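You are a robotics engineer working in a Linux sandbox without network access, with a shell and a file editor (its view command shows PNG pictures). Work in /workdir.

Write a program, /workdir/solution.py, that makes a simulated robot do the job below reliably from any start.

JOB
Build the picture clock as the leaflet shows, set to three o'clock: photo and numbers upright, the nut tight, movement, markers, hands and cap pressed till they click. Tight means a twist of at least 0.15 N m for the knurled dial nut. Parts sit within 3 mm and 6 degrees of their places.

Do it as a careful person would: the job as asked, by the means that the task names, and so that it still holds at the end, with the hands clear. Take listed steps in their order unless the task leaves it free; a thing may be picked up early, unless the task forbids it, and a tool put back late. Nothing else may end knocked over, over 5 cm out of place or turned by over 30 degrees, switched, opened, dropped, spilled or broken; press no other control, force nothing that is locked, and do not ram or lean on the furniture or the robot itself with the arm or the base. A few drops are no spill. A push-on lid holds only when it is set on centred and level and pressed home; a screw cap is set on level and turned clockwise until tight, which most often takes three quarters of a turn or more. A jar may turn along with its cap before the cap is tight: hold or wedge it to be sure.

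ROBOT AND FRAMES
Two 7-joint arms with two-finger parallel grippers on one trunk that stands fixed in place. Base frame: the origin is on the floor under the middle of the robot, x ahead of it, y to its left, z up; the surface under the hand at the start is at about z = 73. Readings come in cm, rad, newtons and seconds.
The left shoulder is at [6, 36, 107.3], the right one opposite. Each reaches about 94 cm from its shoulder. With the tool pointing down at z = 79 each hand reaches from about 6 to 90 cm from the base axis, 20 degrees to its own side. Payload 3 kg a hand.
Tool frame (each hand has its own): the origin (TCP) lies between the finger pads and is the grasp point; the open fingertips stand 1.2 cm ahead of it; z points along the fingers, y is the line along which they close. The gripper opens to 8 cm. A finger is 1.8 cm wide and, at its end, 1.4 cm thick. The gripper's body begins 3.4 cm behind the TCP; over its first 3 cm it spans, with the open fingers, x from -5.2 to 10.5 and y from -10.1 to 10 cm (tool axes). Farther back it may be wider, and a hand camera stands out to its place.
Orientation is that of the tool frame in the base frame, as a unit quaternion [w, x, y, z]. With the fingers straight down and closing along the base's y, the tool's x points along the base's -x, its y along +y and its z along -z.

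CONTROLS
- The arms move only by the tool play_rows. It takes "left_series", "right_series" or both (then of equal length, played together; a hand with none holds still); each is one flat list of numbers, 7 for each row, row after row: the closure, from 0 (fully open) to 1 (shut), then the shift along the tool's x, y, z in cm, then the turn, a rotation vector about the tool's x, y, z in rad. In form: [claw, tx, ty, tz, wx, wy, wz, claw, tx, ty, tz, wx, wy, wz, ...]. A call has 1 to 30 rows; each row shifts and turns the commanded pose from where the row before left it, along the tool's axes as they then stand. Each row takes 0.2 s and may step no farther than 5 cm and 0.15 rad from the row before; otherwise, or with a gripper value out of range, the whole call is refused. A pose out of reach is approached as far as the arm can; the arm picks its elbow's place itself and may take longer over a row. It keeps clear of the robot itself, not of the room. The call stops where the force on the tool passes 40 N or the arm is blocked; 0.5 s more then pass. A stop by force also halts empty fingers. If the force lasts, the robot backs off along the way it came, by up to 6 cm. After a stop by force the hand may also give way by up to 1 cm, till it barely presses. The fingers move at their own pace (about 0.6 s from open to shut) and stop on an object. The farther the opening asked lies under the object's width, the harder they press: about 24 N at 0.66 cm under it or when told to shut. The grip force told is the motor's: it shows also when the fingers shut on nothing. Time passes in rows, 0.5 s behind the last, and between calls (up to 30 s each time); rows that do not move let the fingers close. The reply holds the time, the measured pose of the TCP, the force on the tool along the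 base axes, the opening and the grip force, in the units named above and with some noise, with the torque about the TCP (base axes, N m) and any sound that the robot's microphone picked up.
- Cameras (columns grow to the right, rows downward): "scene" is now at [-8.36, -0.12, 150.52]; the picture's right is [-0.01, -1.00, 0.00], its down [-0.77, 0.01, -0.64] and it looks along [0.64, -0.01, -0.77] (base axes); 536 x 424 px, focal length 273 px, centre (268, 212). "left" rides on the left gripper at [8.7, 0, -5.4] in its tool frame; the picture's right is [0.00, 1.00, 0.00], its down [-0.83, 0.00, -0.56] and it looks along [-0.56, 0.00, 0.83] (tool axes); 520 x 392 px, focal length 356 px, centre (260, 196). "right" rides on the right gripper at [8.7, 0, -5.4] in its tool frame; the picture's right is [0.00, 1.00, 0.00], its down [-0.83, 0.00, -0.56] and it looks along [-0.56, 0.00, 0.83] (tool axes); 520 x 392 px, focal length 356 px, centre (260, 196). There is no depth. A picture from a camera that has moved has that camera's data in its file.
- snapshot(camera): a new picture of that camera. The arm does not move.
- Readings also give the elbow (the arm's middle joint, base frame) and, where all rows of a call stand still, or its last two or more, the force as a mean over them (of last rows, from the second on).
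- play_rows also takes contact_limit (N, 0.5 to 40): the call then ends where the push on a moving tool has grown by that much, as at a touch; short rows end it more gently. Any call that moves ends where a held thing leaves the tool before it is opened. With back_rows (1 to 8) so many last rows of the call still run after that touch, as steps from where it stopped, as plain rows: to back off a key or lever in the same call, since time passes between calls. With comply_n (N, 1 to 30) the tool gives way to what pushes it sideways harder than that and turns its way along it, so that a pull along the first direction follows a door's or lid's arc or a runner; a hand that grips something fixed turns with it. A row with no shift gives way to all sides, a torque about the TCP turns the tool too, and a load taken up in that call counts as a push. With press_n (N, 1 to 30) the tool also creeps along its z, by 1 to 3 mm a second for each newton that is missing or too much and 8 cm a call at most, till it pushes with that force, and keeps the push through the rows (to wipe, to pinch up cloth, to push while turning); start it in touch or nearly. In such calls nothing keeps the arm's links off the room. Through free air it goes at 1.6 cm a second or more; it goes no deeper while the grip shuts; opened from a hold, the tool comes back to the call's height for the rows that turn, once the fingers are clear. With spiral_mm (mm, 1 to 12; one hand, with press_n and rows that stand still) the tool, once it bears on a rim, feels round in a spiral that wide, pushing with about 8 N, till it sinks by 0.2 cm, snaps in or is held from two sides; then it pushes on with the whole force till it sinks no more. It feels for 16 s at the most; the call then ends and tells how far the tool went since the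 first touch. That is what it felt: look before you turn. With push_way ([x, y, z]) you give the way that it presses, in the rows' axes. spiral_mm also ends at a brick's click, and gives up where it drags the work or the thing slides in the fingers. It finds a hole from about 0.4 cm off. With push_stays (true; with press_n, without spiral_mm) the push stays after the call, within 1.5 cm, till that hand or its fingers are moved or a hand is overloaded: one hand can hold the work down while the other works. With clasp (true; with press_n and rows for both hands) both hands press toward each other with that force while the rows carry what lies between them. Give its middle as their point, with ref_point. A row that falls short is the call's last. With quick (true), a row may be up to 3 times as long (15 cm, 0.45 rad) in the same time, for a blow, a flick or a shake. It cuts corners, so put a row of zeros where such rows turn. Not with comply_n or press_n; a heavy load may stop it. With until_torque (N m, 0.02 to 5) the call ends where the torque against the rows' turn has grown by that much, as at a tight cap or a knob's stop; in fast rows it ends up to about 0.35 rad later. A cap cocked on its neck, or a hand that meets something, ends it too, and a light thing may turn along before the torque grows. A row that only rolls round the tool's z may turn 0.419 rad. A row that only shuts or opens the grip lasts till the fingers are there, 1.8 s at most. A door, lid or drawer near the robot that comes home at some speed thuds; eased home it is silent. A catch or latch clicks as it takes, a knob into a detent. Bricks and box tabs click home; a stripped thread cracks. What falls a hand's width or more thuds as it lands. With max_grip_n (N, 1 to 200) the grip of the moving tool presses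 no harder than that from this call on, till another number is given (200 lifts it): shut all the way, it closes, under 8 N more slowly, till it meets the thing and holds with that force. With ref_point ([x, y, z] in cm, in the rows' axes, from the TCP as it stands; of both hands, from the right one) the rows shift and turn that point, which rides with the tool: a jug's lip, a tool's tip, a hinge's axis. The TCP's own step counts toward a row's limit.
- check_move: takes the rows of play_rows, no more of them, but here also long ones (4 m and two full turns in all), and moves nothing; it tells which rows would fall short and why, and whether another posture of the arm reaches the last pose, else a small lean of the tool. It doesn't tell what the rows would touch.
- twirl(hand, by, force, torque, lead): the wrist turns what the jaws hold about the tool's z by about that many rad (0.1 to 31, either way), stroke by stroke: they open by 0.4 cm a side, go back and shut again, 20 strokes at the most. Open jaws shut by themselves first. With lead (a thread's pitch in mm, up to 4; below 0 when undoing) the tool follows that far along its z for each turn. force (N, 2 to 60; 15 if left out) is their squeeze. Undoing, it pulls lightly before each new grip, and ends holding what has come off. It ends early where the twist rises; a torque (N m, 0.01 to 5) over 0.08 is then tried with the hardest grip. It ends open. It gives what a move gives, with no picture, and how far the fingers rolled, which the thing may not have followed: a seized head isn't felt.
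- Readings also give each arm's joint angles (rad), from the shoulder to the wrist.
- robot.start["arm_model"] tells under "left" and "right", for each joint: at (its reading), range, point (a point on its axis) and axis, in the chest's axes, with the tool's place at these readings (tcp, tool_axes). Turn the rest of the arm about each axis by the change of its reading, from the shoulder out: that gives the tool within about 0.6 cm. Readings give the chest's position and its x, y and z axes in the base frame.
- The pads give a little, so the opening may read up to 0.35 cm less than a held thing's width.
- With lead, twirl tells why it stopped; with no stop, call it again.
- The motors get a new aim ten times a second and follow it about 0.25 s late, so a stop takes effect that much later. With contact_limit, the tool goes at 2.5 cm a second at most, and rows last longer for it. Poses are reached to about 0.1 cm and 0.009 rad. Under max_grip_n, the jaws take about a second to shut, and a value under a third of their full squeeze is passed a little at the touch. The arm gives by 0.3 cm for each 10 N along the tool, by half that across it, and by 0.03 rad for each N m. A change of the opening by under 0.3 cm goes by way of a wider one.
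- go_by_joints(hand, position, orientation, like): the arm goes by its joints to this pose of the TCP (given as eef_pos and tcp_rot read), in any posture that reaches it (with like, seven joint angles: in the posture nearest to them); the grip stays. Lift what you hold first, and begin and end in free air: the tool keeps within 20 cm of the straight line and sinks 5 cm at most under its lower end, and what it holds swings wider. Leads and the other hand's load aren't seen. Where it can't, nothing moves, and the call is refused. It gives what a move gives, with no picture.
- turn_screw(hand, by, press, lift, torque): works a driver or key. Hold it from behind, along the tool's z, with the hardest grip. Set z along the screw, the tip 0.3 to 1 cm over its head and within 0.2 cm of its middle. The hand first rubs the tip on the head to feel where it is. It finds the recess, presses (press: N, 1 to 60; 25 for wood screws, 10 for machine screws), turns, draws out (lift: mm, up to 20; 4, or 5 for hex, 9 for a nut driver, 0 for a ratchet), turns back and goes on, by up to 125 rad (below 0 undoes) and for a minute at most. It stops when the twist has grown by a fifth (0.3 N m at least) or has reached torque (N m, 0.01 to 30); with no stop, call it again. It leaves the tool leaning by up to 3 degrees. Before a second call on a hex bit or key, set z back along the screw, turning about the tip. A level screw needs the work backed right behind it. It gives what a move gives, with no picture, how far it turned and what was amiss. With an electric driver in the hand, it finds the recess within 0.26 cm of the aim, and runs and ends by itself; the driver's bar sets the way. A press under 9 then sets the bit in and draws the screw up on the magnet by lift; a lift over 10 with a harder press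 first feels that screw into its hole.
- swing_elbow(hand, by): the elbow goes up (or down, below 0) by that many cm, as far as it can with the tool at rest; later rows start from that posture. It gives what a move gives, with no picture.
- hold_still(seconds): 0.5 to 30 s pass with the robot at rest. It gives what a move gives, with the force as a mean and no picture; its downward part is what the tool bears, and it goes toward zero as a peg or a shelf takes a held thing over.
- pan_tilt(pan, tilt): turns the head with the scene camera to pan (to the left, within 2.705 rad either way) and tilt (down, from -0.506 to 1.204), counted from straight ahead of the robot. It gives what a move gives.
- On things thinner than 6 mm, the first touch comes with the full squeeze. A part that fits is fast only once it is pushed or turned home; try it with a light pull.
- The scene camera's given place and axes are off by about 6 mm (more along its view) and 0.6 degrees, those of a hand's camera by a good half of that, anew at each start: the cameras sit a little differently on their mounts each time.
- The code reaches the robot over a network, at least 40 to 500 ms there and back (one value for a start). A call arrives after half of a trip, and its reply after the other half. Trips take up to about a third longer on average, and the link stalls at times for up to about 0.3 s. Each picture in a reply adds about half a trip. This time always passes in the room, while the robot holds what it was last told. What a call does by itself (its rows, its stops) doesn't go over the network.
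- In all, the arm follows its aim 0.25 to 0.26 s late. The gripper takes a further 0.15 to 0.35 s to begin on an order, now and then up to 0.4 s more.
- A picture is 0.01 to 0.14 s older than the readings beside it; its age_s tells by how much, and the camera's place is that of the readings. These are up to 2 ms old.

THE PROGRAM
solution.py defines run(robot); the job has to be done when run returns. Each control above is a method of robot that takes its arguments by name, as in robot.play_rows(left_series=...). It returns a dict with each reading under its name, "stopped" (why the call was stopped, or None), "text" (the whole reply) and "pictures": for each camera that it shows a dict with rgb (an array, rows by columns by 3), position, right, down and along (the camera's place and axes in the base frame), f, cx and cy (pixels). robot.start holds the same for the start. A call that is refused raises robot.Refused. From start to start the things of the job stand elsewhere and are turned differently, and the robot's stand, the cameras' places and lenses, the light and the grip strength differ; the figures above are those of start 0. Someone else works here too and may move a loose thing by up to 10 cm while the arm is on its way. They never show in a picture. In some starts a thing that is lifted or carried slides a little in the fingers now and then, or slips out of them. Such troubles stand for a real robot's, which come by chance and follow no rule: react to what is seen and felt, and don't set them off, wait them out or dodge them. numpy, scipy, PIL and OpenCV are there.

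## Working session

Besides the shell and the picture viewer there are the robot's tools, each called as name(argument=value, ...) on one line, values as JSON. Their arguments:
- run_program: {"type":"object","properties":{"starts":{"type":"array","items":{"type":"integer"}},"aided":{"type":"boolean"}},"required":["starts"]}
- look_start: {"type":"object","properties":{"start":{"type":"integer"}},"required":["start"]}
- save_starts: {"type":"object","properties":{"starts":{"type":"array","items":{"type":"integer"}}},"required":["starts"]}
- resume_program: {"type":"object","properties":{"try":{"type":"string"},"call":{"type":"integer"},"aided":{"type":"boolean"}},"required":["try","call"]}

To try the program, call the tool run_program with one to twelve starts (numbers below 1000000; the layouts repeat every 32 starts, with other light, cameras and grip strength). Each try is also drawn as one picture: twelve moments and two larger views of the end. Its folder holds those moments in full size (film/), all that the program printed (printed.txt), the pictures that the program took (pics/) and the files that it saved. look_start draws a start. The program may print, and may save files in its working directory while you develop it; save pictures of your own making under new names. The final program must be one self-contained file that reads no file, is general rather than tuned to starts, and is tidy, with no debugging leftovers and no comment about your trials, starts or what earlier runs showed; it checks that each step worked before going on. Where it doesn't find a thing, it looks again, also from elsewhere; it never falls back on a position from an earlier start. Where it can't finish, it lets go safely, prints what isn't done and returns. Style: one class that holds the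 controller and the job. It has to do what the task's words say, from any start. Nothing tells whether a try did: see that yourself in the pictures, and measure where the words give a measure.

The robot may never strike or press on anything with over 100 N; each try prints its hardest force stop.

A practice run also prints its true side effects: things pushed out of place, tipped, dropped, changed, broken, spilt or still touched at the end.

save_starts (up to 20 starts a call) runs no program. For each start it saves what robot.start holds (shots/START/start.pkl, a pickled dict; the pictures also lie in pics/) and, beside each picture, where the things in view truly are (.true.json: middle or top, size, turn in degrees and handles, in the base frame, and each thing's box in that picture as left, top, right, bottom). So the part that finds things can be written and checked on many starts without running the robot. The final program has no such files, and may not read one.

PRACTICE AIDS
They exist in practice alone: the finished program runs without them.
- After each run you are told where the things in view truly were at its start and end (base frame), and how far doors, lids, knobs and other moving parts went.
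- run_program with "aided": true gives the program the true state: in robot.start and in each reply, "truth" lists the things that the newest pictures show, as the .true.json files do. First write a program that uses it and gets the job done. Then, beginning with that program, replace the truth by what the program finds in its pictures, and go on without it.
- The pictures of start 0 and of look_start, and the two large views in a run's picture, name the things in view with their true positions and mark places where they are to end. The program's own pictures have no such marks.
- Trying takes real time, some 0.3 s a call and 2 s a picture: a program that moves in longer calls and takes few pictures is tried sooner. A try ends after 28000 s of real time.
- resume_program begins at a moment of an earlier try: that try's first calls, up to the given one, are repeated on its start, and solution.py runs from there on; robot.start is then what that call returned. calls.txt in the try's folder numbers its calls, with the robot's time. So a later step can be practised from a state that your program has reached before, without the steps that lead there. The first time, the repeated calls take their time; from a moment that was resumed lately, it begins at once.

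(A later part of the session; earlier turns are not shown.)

View /workdir/v/m0.png

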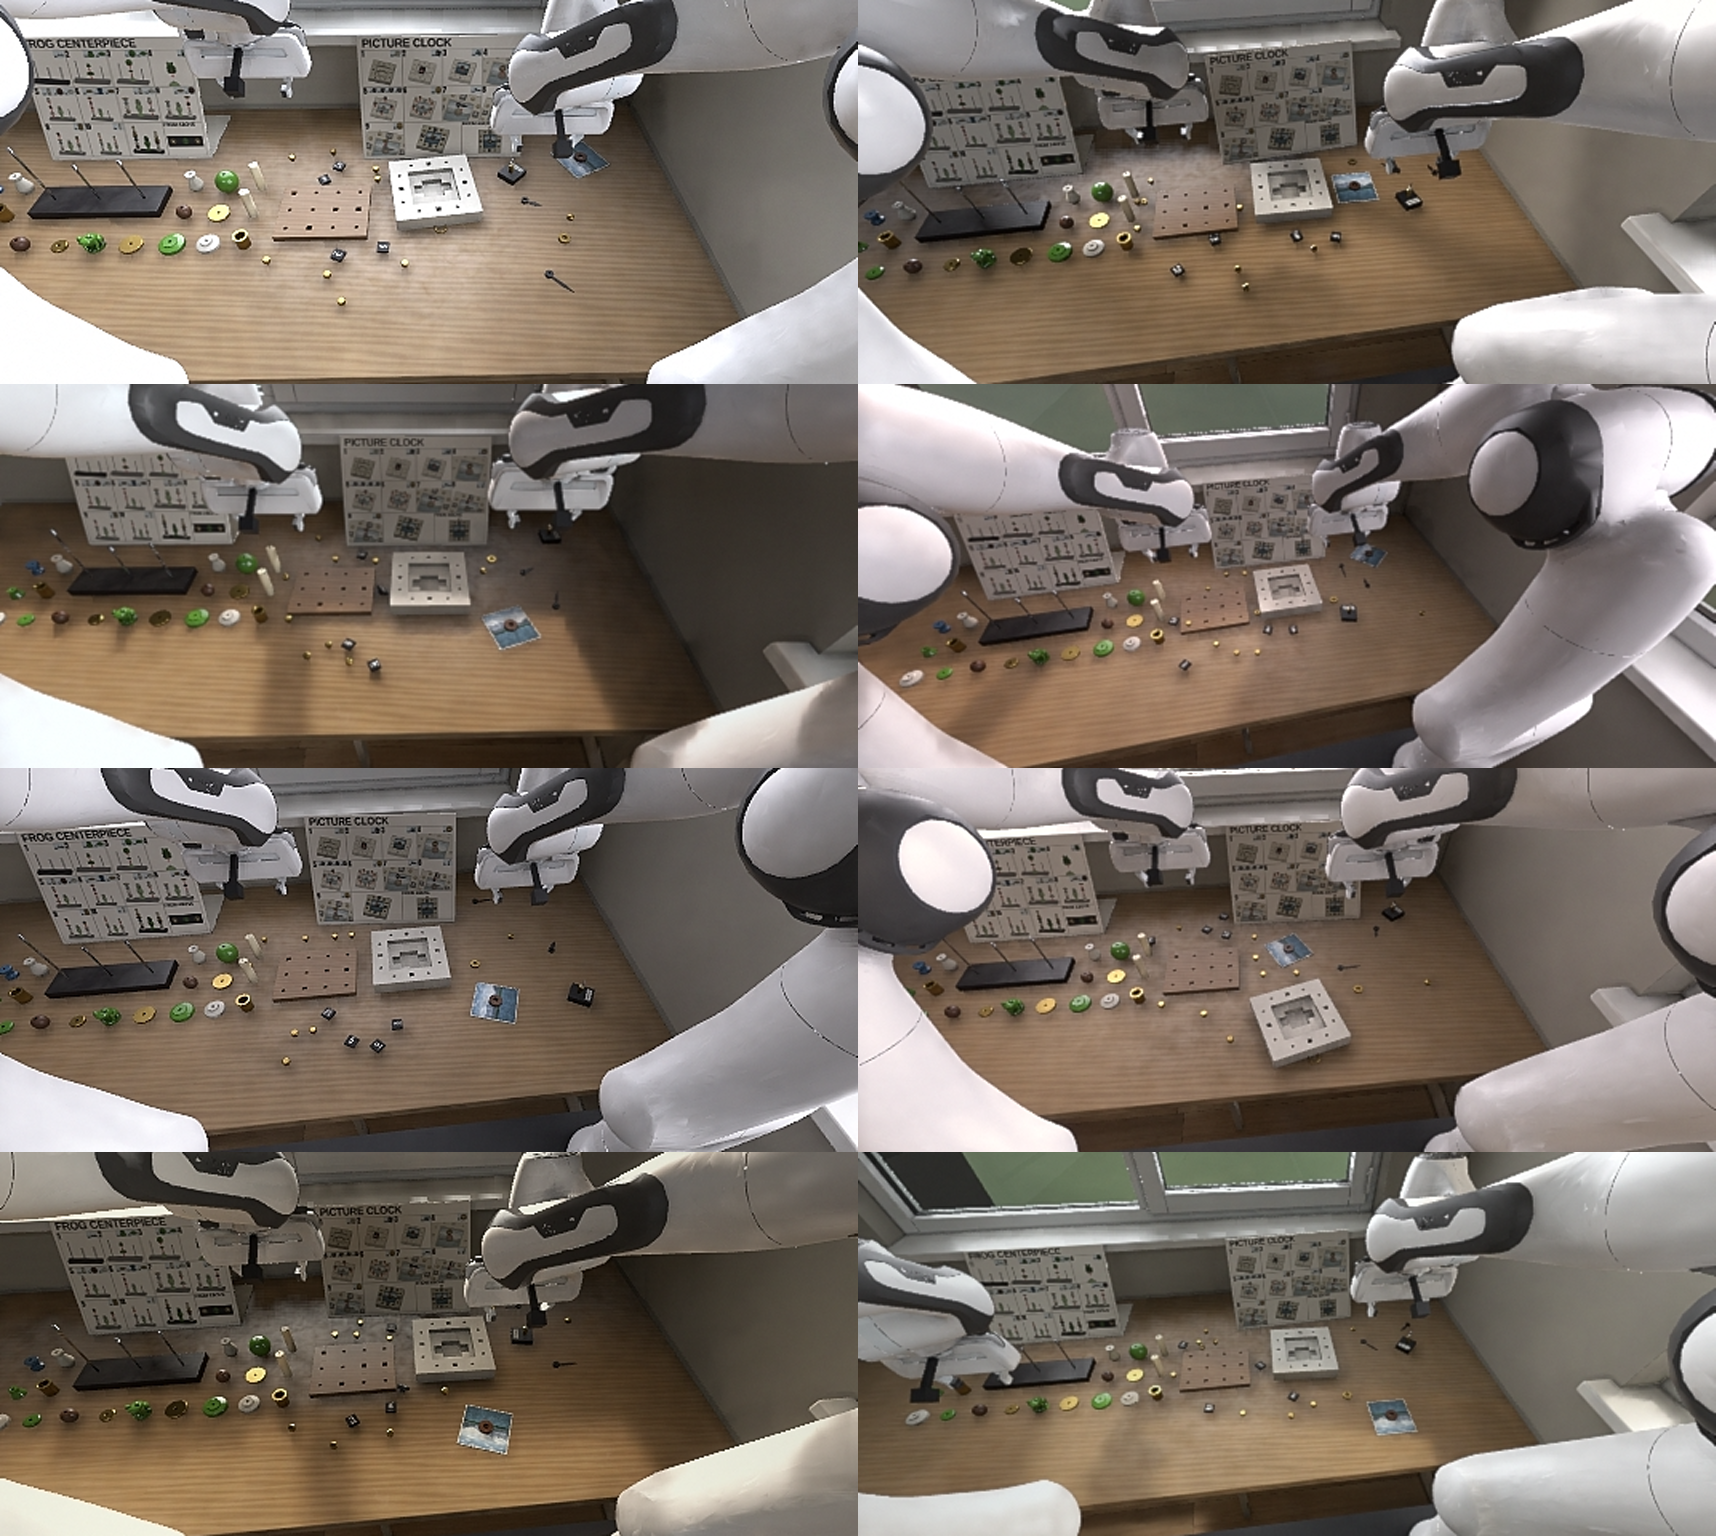

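View /workdir/v/m1.png

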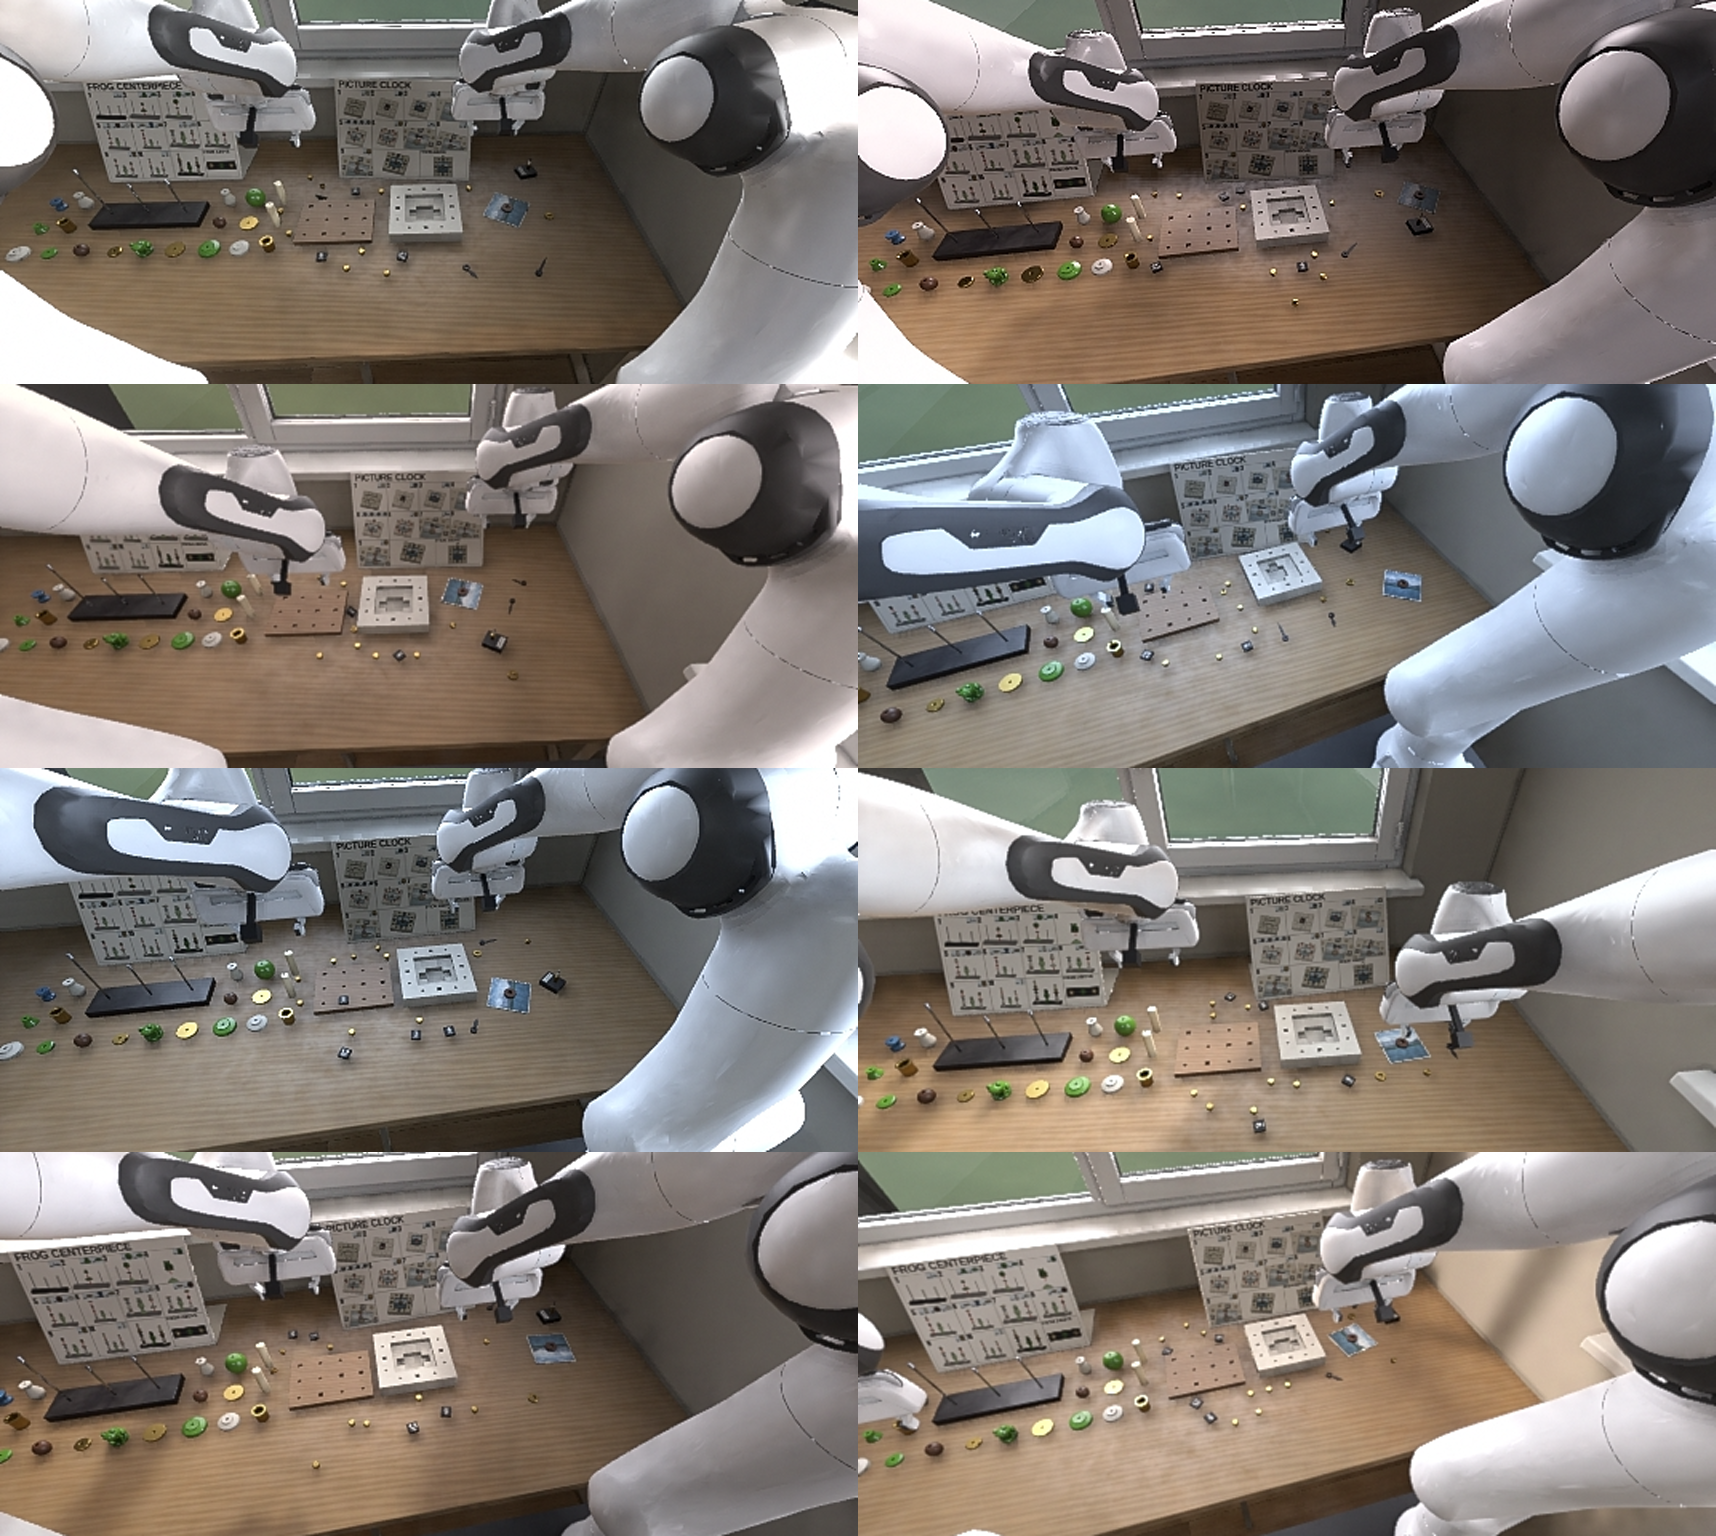

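save_starts(starts=[16,17,18,19,20,21,22,23,24,25,26,27,28,29,30,31])

```text
shots/16: start.pkl, pics/000_scene.true.json, pics/000_right.true.json, pics/000_left.true.json
shots/17: start.pkl, pics/000_scene.true.json, pics/000_right.true.json, pics/000_left.true.json
shots/18: start.pkl, pics/000_scene.true.json, pics/000_right.true.json, pics/000_left.true.json
shots/19: start.pkl, pics/000_scene.true.json, pics/000_right.true.json, pics/000_left.true.json
shots/20: start.pkl, pics/000_scene.true.json, pics/000_right.true.json, pics/000_left.true.json
shots/21: start.pkl, pics/000_scene.true.json, pics/000_right.true.json, pics/000_left.true.json
shots/22: start.pkl, pics/000_scene.true.json, pics/000_right.true.json, pics/000_left.true.json
shots/23: start.pkl, pics/000_scene.true.json, pics/000_right.true.json, pics/000_left.true.json
shots/24: start.pkl, pics/000_scene.true.json, pics/000_right.true.json, pics/000_left.true.json
shots/25: start.pkl, pics/000_scene.true.json, pics/000_right.true.json, pics/000_left.true.json
shots/26: start.pkl, pics/000_scene.true.json, pics/000_right.true.json, pics/000_left.true.json
shots/27: start.pkl, pics/000_scene.true.json, pics/000_right.true.json, pics/000_left.true.json
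shots/28: start.pkl, pics/000_scene.true.json, pics/000_right.true.json, pics/000_left.true.json
shots/29: start.pkl, pics/000_scene.true.json, pics/000_right.true.json, pics/000_left.true.json
shots/30: start.pkl, pics/000_scene.true.json, pics/000_right.true.json, pics/000_left.true.json
shots/31: start.pkl, pics/000_scene.true.json, pics/000_right.true.json, pics/000_left.true.json
```

```bash
cd /workdir; mkdir -p dev; cat > dev/base.py <<'E'
import numpy as np, cv2, pickle, json
from scipy.spatial.transform import Rotation as Rot

def down(yaw, pitch=0.0):
    """tool axes, fingers down; yaw 0: closing along base y, camera on the robot's side"""
    return Rot.from_euler('z', yaw).as_matrix() @ Rot.from_euler('y', -pitch).as_matrix() @ np.diag([-1.0, 1.0, -1.0])
CAM=np.array([8.7,0,-5.4])
class Base:
    def __init__(s, robot):
        s.r=robot; s.last=robot.start; s.claw={'left':0.0,'right':0.0}; s.n=0
        s.cmd={h:s.pose(h) for h in s.claw}
    def pose(s,h):
        q=s.last[h+'_tcp_rot']
        return np.array(s.last[h+'_eef_pos'],float), Rot.from_quat([q[1],q[2],q[3],q[0]]).as_matrix()
    def rows(s,h,p,R,step=4.0,turn=0.13,start=None):
        p0,R0=start or s.pose(h)
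        rv=Rot.from_matrix(R0.T@R).as_rotvec()
        n=int(max(1,np.ceil(np.linalg.norm(p-p0)/step),np.ceil(np.linalg.norm(rv)/turn)))
        out=[];Rc=R0
        for i in range(n):
            out.append([s.claw[h],*(Rc.T@(p-p0)/n),*(rv/n)])
            Rc=Rc@Rot.from_rotvec(rv/n).as_matrix()
        return out
    def play(s,h,rows,**k):
        for i in range(0,len(rows),30):
            s.last=s.r.play_rows(**{h+'_series':[float(x) for r in rows[i:i+30] for x in r]},**k)
            if s.last['stopped']: break
        return s.last
    def go(s,h,p,R=None,step=4.0,turn=0.13,**k):
        if R is None: R=s.pose(h)[1]
        p=np.array(p,float)
        r=s.play(h,s.rows(h,p,R,step,turn),**k)
        q,Q=s.pose(h)
        print('go',h,np.round(p,2),'err',np.round(q-p,2),round(float(Rot.from_matrix(Q.T@R).magnitude()),4),'F',r[h+'_contact_force'],r['stopped'],'t',r['t'],list(r['pictures']))
        return r
    def snap(s,c,name=None):
        r=s.r.snapshot(camera=c); s.last={**s.last,**r}
        p=r['pictures'][c]; s.n+=1
        name=name or f's{s.n:03d}'
        pickle.dump({'pic':p,'truth':r.get('truth'),'read':{k:v for k,v in r.items() if k!='pictures'}},open(name+'.pkl','wb'))
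        cv2.imwrite(name+'.png',p['rgb'][...,::-1])
        return p
E
cat dev/base.py - > solution.py <<'E'
def run(robot):
    b=Base(robot)
    print(robot.start.get('truth'))
    print(b.go('left',[50,40,106],down(0))['text'])
    i=0
    for z,pitch,x in [(104,0.6,72)]:
        print(b.go('right',[x,-13,z],down(0,pitch))['text']); b.snap('right','all')
    for z,x in [(100,84),(92,82),(86,80)]:
        for y in (-4,-13,-22):
            b.go('right',[x,y,z],down(0,0.6)); b.snap('right')
    print(b.last['text'])
E
python3 - <<'E'
import json
for i in range(16,32):
    seen={}
    for c in ['scene','left','right']:
        for t in json.load(open(f'/workdir/shots/{i}/pics/000_{c}.true.json'))['things']:
            seen[(t['name'],tuple(t['centre']))]=t
    print(i,'; '.join(f"{t['name'].split()[-2][:4]} {t['centre'][0]:.0f},{t['centre'][1]:.0f}"+(f" y{t['yaw']:.0f}" if 'case' in t['name'] else '')+(f" TILT{t['tilt']}" if t['tilt'] else '')+(' Z%.1f'%t['foot_top_z'][0] if abs(t['foot_top_z'][0]-73)>.15 else '') for t in seen.values()))
E
```

```text
16 cloc 60,-23 y-91; phot 75,-58; cloc 60,-50; twel 49,10; thre 45,0; six 43,-21; nine 74,13; hour 80,-12; hour 61,-10; hour 48,19; hour 84,12; hour 54,-9; hour 78,9; hour 74,-3; hour 37,-38; minu 76,-40
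17 cloc 65,-2 y-90; phot 37,-11; cloc 35,-31; dial 63,-17; twel 48,2; thre 68,10 TILT48 Z72.4; six 41,1; nine 50,29; hour 73,19; hour 65,37; hour 74,27; hour 81,28; hour 74,16; hour 92,-28; minu 58,-24; cent 66,-24
18 cloc 66,-21 y-86; phot 59,-45; cloc 57,-61; dial 38,-52; twel 76,17; thre 74,9; six 74,4; nine 35,-7; hour 47,-12; hour 48,10; hour 82,8; hour 47,5; hour 76,-6; hour 51,-13; hour 72,-37; minu 76,-55
19 cloc 67,-6 y-91; phot 70,-32; cloc 36,-16; dial 63,-49; twel 50,0; thre 48,16; six 51,35; nine 75,13; hour 74,22; hour 86,16; hour 81,31; hour 79,40; hour 77,8; hour 51,-12; minu 56,-25; cent 64,-43
20 cloc 69,-13 y-90; phot 58,-38; cloc 59,-51; dial 76,-45; twel 80,24; thre 52,22; six 78,9; nine 53,2; hour 82,2; hour 62,30; hour 54,-4; hour 63,26; hour 84,10; hour 71,-39; minu 78,-36; shor 66,30
21 cloc 75,-15 y-92; phot 80,-54; cloc 68,-38; dial 82,-36; twel 70,0; thre 88,16; six 76,-0; nine 57,-0; hour 51,18; hour 83,16; hour 83,-1; hour 88,5; hour 58,-14; hour 57,27; hour 65,-31; hour 78,-30
22 cloc 64,-3 y-87; phot 61,-26; cloc 74,-24; dial 56,-38; twel 71,11; thre 48,11 TILT48 Z72.4; six 75,38; nine 72,25; hour 58,30 Z73.8; hour 70,13 TILT180; hour 46,33; hour 74,21; hour 47,2; hour 93,-33; minu 66,-42; mark 58,22
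23 cloc 64,-13 y-90; phot 48,-39; cloc 73,-50; dial 64,-40; twel 62,0; thre 74,19; six 47,19; nine 82,12; hour 68,-29; hour 41,-3; hour 74,2; hour 40,-9; hour 76,24; hour 61,15 Z73.8; hour 65,-52; minu 47,-22
24 cloc 67,-5 y-92; phot 40,-2; cloc 55,-27; dial 69,-31; twel 77,15; thre 67,31 Z73.8; six 77,28; nine 83,34; hour 50,12; hour 49,18 TILT180; hour 55,14 Z73.8; hour 50,8; hour 56,38; hour 61,36; hour 78,9; hour 76,-37
25 cloc 70,-17 y-90; phot 51,-29; cloc 50,-50; dial 59,-40; twel 50,-10; thre 44,-6; six 87,15; nine 80,9; hour 78,4; hour 78,-3; hour 72,-4; hour 82,1; hour 77,-46; minu 72,-60; cent 63,-47; shor 66,24
26 cloc 70,-19 y-87; phot 69,-40; cloc 82,-50; dial 66,-61; twel 48,2; thre 81,22; six 80,10; nine 51,13; hour 54,-6; hour 55,-30; hour 54,-26; hour 53,-13; hour 78,5 TILT180; hour 79,3; hour 74,-55; minu 42,-47
27 cloc 64,-3 y-90; phot 60,-22; cloc 68,-36; dial 45,-14; twel 77,24; thre 67,31 Z73.8; six 45,-1; nine 73,17; hour 82,25; hour 75,35; hour 64,10; hour 45,8; hour 44,19; hour 50,20 TILT180; hour 71,-23; minu 38,-33
28 cloc 68,-22 y-90; phot 62,-41; cloc 52,-60; dial 46,-49; twel 54,-4; thre 84,13; six 80,-1; nine 83,-8; hour 69,-10; hour 54,-16; hour 46,-11; hour 49,-15; hour 79,14; hour 62,19; hour 78,4; hour 71,-67
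29 cloc 66,-8 y-89; phot 44,-12; cloc 57,-48; dial 53,-29; twel 74,18; thre 57,8 TILT180; six 38,11; nine 61,6; hour 75,25; hour 53,8; hour 74,8; hour 69,7; hour 83,-36; minu 72,-30; cent 77,-38; mark 61,22
30 cloc 69,-8 y-90; phot 68,-28; cloc 60,-44; twel 70,35; thre 44,20; six 48,4; nine 80,17; hour 83,12; hour 62,31; hour 79,5; hour 83,8; hour 80,-26; hour 85,-50; minu 43,-24; cent 83,-42; mark 66,18
31 cloc 64,-3 y-90; phot 40,-12; cloc 74,-25; dial 66,-45; twel 77,28; thre 85,22; six 40,11; nine 48,13; hour 77,33; hour 73,14; hour 72,24; hour 63,9; hour 47,32; hour 78,14; hour 57,-42; minu 62,-29
```

run_program(starts=[0], aided=true)

```text
start 0: the program ran to its end; ended at 19 s after 21 calls; force stops 0; side effects: none; picture: runs/004_start0/film.png
truly, at the start (base frame, cm): square clock case middle [65.3, -3.7, 74.8], turned 97.0 degrees; lake photo dial middle [79.2, -43.1, 73.7], turned 27.0 degrees; clock movement middle [73.4, -24.0, 76.1], turned 45.0 degrees; knurled dial nut middle [52.1, -32.9, 73.4], turned 45.0 degrees; number twelve tile middle [76.4, 20.7, 73.8], turned 66.0 degrees; number three tile middle [47.8, 17.7, 73.8], turned 157.0 degrees; number six tile middle [49.8, 8.1, 73.8], turned -4.0 degrees; number nine tile middle [71.4, 23.8, 73.8], turned -58.0 degrees; round hour stud middle [75.3, 11.2, 73.8], turned -85.0 degrees; round hour stud middle [80.1, 33.6, 73.8], turned -132.0 degrees; round hour stud middle [82.3, 23.0, 73.8], turned -112.0 degrees; round hour stud middle [71.6, 10.5, 73.8], turned 77.0 degrees; short hour hand middle [63.6, -27.4, 73.4], turned -112.0 degrees; long minute hand middle [40.6, -29.5, 73.4], turned 135.0 degrees; domed center cap middle [58.4, -35.9, 73.6], turned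 178.0 degrees; short candle middle [61.0, 39.5, 77.4], turned -90.0 degrees
truly, at the end (base frame, cm): square clock case middle [65.3, -3.7, 74.8], turned 97.0 degrees; lake photo dial middle [79.2, -43.1, 73.7], turned 27.0 degrees; clock movement middle [73.4, -24.0, 76.1], turned 45.0 degrees; knurled dial nut middle [52.1, -32.9, 73.4], turned 45.0 degrees; number twelve tile middle [76.4, 20.7, 73.8], turned 66.0 degrees; number three tile middle [47.8, 17.7, 73.8], turned 157.0 degrees; number six tile middle [49.8, 8.1, 73.8], turned -4.0 degrees; number nine tile middle [71.4, 23.8, 73.8], turned -58.0 degrees; round hour stud middle [75.3, 11.2, 73.8], turned -85.0 degrees; round hour stud middle [80.1, 33.6, 73.8], turned -132.0 degrees; round hour stud middle [82.3, 23.0, 73.8], turned -112.0 degrees; round hour stud middle [71.6, 10.5, 73.8], turned 77.0 degrees; short hour hand middle [63.6, -27.4, 73.4], turned -112.0 degrees; long minute hand middle [40.6, -29.5, 73.4], turned 135.0 degrees; picture clock leaflet middle [89.8, -6.3, 86.3], turned -90.0 degrees; short candle middle [61.0, 39.5, 77.4], turned -90.0 degrees
p_rot: [0.001, 0.0, 1.0, -0.001]
left_contact_force: [-0.8, -0.2, 0.0]
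left_wrist_torque: [0.0, 0.02, 0.0]
left_width: 8.01
left_grasp_force: 0.0
left_joint angles: [-0.024, -0.305, -0.063, 2.433, -0.019, 1.011, -0.073]
left_elbow: [4.45, 36.41, 139.74]
right_eef_pos: [53.54, -23.06, 99.62]
right_tcp_rot: [0.0, 0.0, 1.0, 0.0]
right_contact_force: [0.6, 0.6, -0.2]
right_wrist_torque: [0.03, -0.01, -0.02]
right_width: 7.98
right_grasp_force: 0.0
right_joint angles: [0.18, -0.066, 0.086, 2.356, 0.009, 0.853, 0.258]
right_elbow: [12.09, -34.12, 139.5]
left joints allow a turn about the tool's z of: [4.363, -2.269]
chest position: [0.02, -0.0, 107.3]
chest axes: [[1.0, 0.0001, -0.0001], [-0.0001, 1.0, 0.0001], [0.0001, -0.0001, 1.0]]
head pan, tilt: [-0.016, 0.878]
go right [ 72. -13. 104.] err [-0.32  0.12  0.  ] 0.0069 F [0.7, -0.4, 0.0] None t 3.5 []
t: 3.5
left_eef_pos: [49.99, 39.96, 105.9]
left_tcp_rot: [0.0, -0.001, 1.0, 0.0]
left_contact_force: [-0.4, 0.3, -0.7]
left_wrist_torque: [-0.01, 0.01, 0.0]
left_width: 8.01
left_grasp_force: 0.0
left_joint angles: [-0.024, -0.305, -0.061, 2.433, -0.021, 1.014, -0.072]
left_elbow: [4.45, 36.41, 139.74]
right_eef_pos: [71.68, -12.88, 104.0]
right_tcp_rot: [0.293, 0.002, 0.956, 0.001]
right_contact_force: [0.7, -0.4, 0.0]
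right_wrist_torque: [-0.01, -0.01, -0.01]
right_width: 7.98
right_grasp_force: 0.1
right_joint angles: [0.309, 0.281, 0.024, 1.97, -0.545, 0.368, 0.792]
right_elbow: [21.93, -30.67, 135.53]
right joints allow a turn about the tool's z of: [2.269, -4.712]
chest position: [0.02, 0.01, 107.3]
chest axes: [[1.0, 0.0001, -0.0001], [-0.0001, 1.0, 0.0], [0.0001, 0.0, 1.0]]
head pan, tilt: [-0.016, 0.878]
go right [ 84.  -4. 100.] err [ 0.41 -0.04  0.24] 0.0058 F [0.7, -0.5, -0.5] None t 5.2 []
go right [ 84. -13. 100.] err [ 0.05  0.13 -0.26] 0.0054 F [0.1, 0.0, 0.6] None t 7.2 []
go right [ 84. -22. 100.] err [-0.19 -0.04 -0.02] 0.0078 F [0.0, 0.4, 0.2] None t 8.7 []
go right [82. -4. 92.] err [0.03 0.   0.06] 0.0042 F [-0.4, 0.2, 0.1] None t 10.4 []
go right [ 82. -13.  92.] err [-0.15  0.24 -0.16] 0.0098 F [-0.4, 0.2, 1.1] None t 11.7 []
go right [ 82. -22.  92.] err [ 0.02 -0.32  0.06] 0.0067 F [0.3, -0.2, 1.0] None t 13.1 []
go right [80. -4. 86.] err [ 0.11 -0.03 -0.03] 0.0042 F [-0.2, -0.4, -0.2] None t 15.5 []
go right [ 80. -13.  86.] err [-0.04  0.05  0.03] 0.0087 F [-1.0, -0.4, 0.5] None t 16.9 []
go right [ 80. -22.  86.] err [-0.02  0.    0.17] 0.0089 F [0.6, 0.2, 0.0] None t 18.9 []
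taken
```

```bash
cd /workdir; ls runs/004_start0 runs/004_start0/*/ | head -80; head -c 1500 runs/004_start0/printed.txt; cat runs/004_start0/calls.txt | head -5; python3 -c "
import cv2,numpy as np
d='runs/004_start0/'
ims=[cv2.imread(d+f's{i:03d}.png')[::-1,::-1] for i in range(2,11)]
cv2.imwrite('v/a.png',np.vstack([np.hstack(ims[j*3:j*3+3]) for j in range(3)]))
cv2.imwrite('v/b.png',cv2.resize(cv2.imread(d+'all.png')[::-1,::-1],None,fx=2.5,fy=2.5,interpolation=cv2.INTER_CUBIC))
"
```

```text
runs/004_start0:
all.pkl
all.png
calls.txt
film
film.png
pics
printed.txt
s002.pkl
s002.png
s003.pkl
s003.png
s004.pkl
s004.png
s005.pkl
s005.png
s006.pkl
s006.png
s007.pkl
s007.png
s008.pkl
s008.png
s009.pkl
s009.png
s010.pkl
s010.png
solution.py

runs/004_start0/film/:
00_0s.png
01_0s.png
02_5s.png
03_5s.png
04_5s.png
05_10s.png
06_10s.png
07_16s.png
08_16s.png
09_16s.png
10_19s.png
11_19s.png

runs/004_start0/pics/:
000_left.json
000_left.png
000_right.json
000_right.png
000_scene.json
000_scene.png
003_right.json
003_right.png
006_right.json
006_right.png
008_right.json
008_right.png
010_right.json
010_right.png
013_right.json
013_right.png
015_right.json
015_right.png
017_right.json
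017_right.png
020_right.json
020_right.png
022_right.json
022_right.png
024_right.json
024_right.png
[{'name': 'square clock case', 'centre': [65.3, -3.7, 74.8], 'size': [20.0, 22.6, 3.6], 'yaw': 97.0, 'tilt': 0, 'foot_top_z': [73.0, 76.6]}, {'name': 'lake photo dial', 'centre': [79.2, -43.1, 73.7], 'size': [11.2, 11.2, 1.4], 'yaw': 27.0, 'tilt': 0, 'foot_top_z': [73.0, 74.4]}, {'name': 'clock movement', 'centre': [73.4, -24.0, 76.1], 'size': [5.0, 5.8, 6.3], 'yaw': 45.0, 'tilt': 0, 'foot_top_z': [73.0, 79.3]}, {'name': 'knurled dial nut', 'centre': [52.1, -32.9, 73.4], 'size': [2.6, 2.6, 0.8], 'yaw': 45.0, 'tilt': 0, 'foot_top_z': [73.0, 73.8]}, {'name': 'number twelve tile', 'centre': [76.4, 20.7, 73.8], 'size': [2.6, 2.6, 1.7], 'yaw': 66.0, 'tilt': 0, 'foot_top_z': [73.0, 74.7]}, {'name': 'number three tile', 'centre': [47.8, 17.7, 73.8], 'size': [2.6, 2.6, 1.7], 'yaw': 157.0, 'tilt': 0, 'foot_top_z': [73.0, 74.7]}, {'name': 'number six tile', 'centre': [49.8, 8.1, 73.8], 'size': [2.6, 2.6, 1.7], 'yaw': -4.0, 'tilt': 0, 'foot_top_z': [73.0, 74.7]}, {'name': 'number nine tile', 'centre': [71.4, 23.8, 73.8], 'size': [2.6, 2.6, 1.7], 'yaw': -58.0, 'tilt': 0, 'foot_top_z': [73.0, 74.7]}, {'name': 'round hour stud', 'centre': [75.3, 11.2, 73.8], 'size': [1.6, 1.6, 1.7], 'yaw': -85.0, 'tilt': 0, 'foot_top_z': [73.0, 74.7]}, {'name': 'round hour stud', 'centre': [80.1, 33.6, 73.8], 'size': [1.6, 1.6, 1.7], 'yaw': -132.0, 'tilt': 0, 'foot_top_z': [73.0, 74.7]}, {'name': 'round hour stud', 'centre': [82.3, 23.0, 73.8], 'size': [1.6, 1.6, 1.7], 'yaw': -112.0, 'tilt': 0, 'foot_top_z1 1.6 s play_rows
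2 3.5 s play_rows
3 3.6 s snapshot
4 5.2 s play_rows
5 5.2 s snapshot
```

View /workdir/v/a.png

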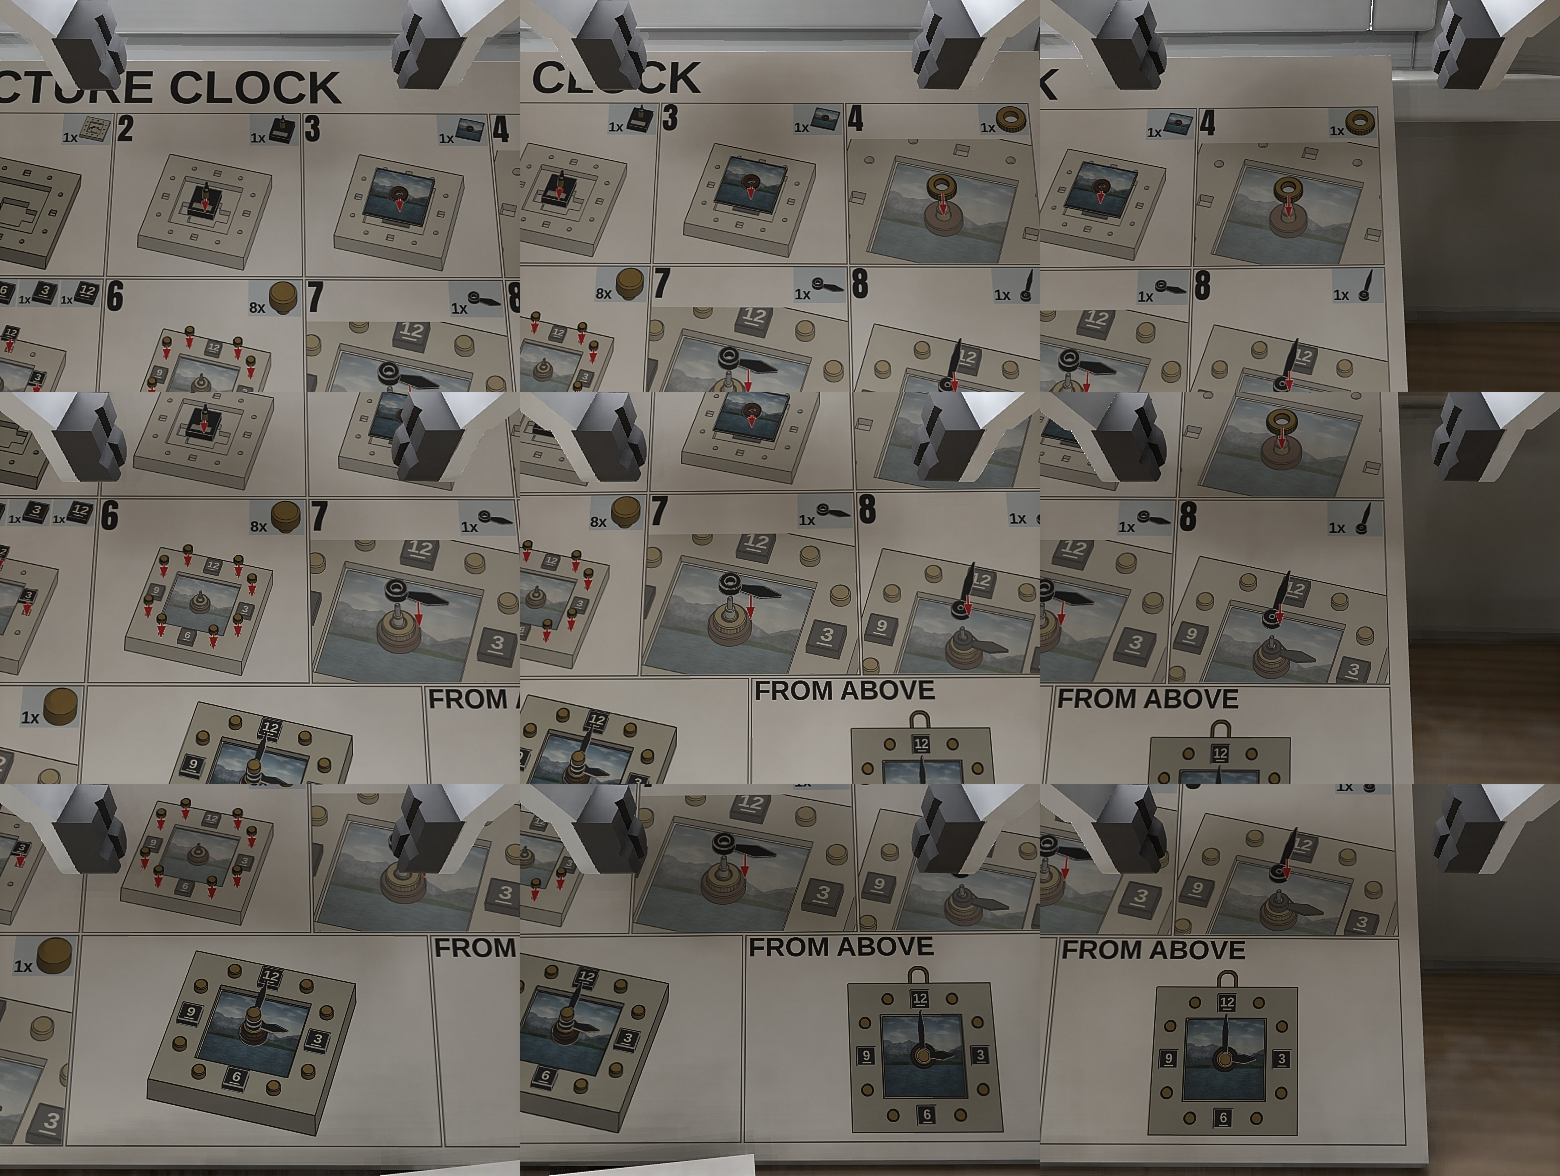

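```bash
cd /workdir; python3 -c "
import cv2,numpy as np
d='runs/004_start0/'
a=cv2.imread(d+'s002.png')[::-1,::-1][100:280,0:300]
b=cv2.imread(d+'s010.png')[::-1,::-1][175:355,90:290]
im=np.hstack([a,b]); im=np.clip(im*1.6,0,255).astype(np.uint8)
cv2.imwrite('v/a.png',cv2.resize(im,None,fx=3.2,fy=3.2,interpolation=cv2.INTER_CUBIC))
print(cv2.imread(d+'film.png').shape)
"
```

```text
(1000, 1280, 3)
```

View /workdir/v/a.png

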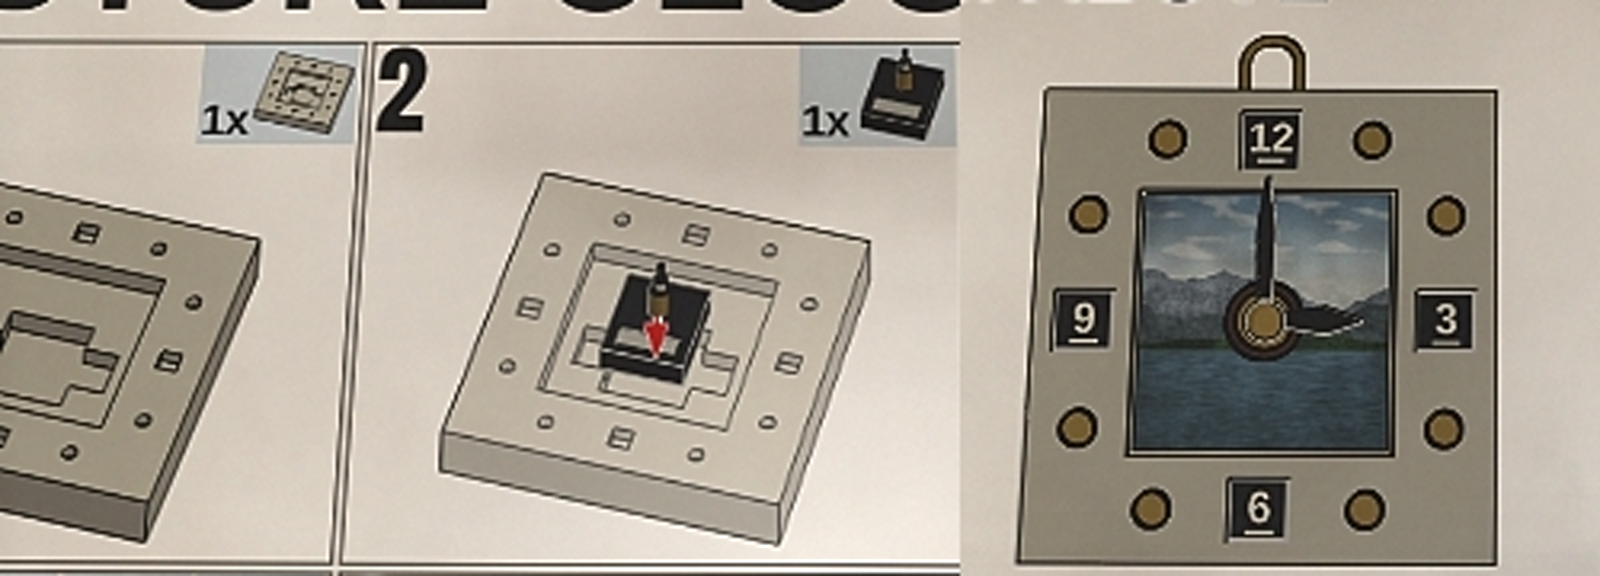

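View /workdir/runs/004_start0/film.png

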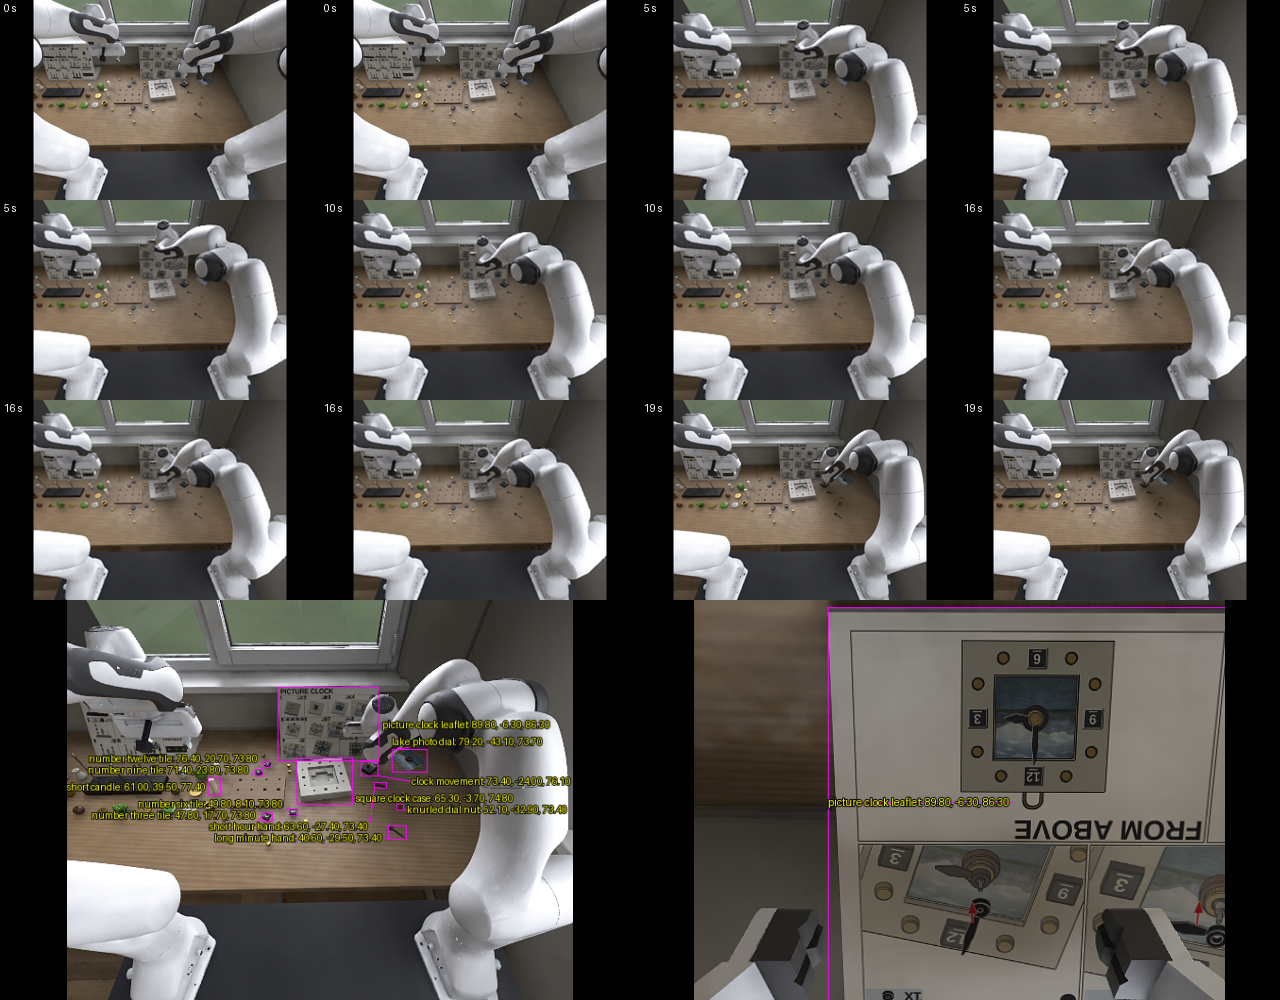

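```bash
cd /workdir; cat >> dev/base.py <<'E'
    def view(s,h,target,dist,yaw,pitch,name=None):
        R=down(yaw,pitch); al=R@np.array([-0.5621,0,0.827])
        p=np.array(target)-al*dist-R@CAM
        s.go(h,p,R); s.last=s.r.hold_still(seconds=0.5)
        return s.snap(h,name)
    def up(s,h,z=92):
        p,R=s.pose(h); p[2]=max(p[2],z); s.go(h,p,R)
E
cat dev/base.py - > solution.py <<'E'
def run(robot):
    b=Base(robot)
    b.go('left',[50,45,106],down(0))
    h='right'
    b.view(h,[66.6,-3.5,76.6],27,0,-0.59,'case0')
    b.view(h,[66.6,-3.5,76.6],26,0,0,'case1')
    b.view(h,[66.6,-3.5,76.6],26,1.5,0,'case2')
    b.view(h,[66.6,-3.5,76.6],26,-1.5,0,'case3')
    b.view(h,[66.6,-3.5,75],17,0,0,'case4')
    b.up(h)
    for n,p,d,y in [('mov',[73.4,-24,76],15,0),('pho',[79.2,-43.1,73.5],18,0),('hour',[63.6,-27.4,73.4],12.5,0),('cap',[58.4,-35.9,73.5],12.5,0),('nut',[52.1,-32.9,73.4],12.5,0),('min',[40.6,-29.5,73.4],12.5,0)]:
        b.view(h,p,d+3,y,-0.59,n+'0')
        b.view(h,p,d+1,y,0,n+'1')
        b.view(h,p,d+1,y,0.5,n+'2')
        b.up(h,88)
    b.go('right',[50,-40,100],down(0))
    h='left'
    for n,p,d,y in [('tile',[47.8,17.7,74],12.5,0),('stud',[75.3,11.2,74],13.5,0)]:
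        b.view(h,p,d+3,y,-0.59,n+'0')
        b.view(h,p,d+1,y,0,n+'1')
        b.view(h,p,d+2,y,0.55,n+'2')
        b.up(h,90)
    b.view(h,[61,22,74],26,0,-0.59,'rack0')
    b.view(h,[61,22,74],22,0,0.2,'rack1')
E
```

```text
(no output)
```

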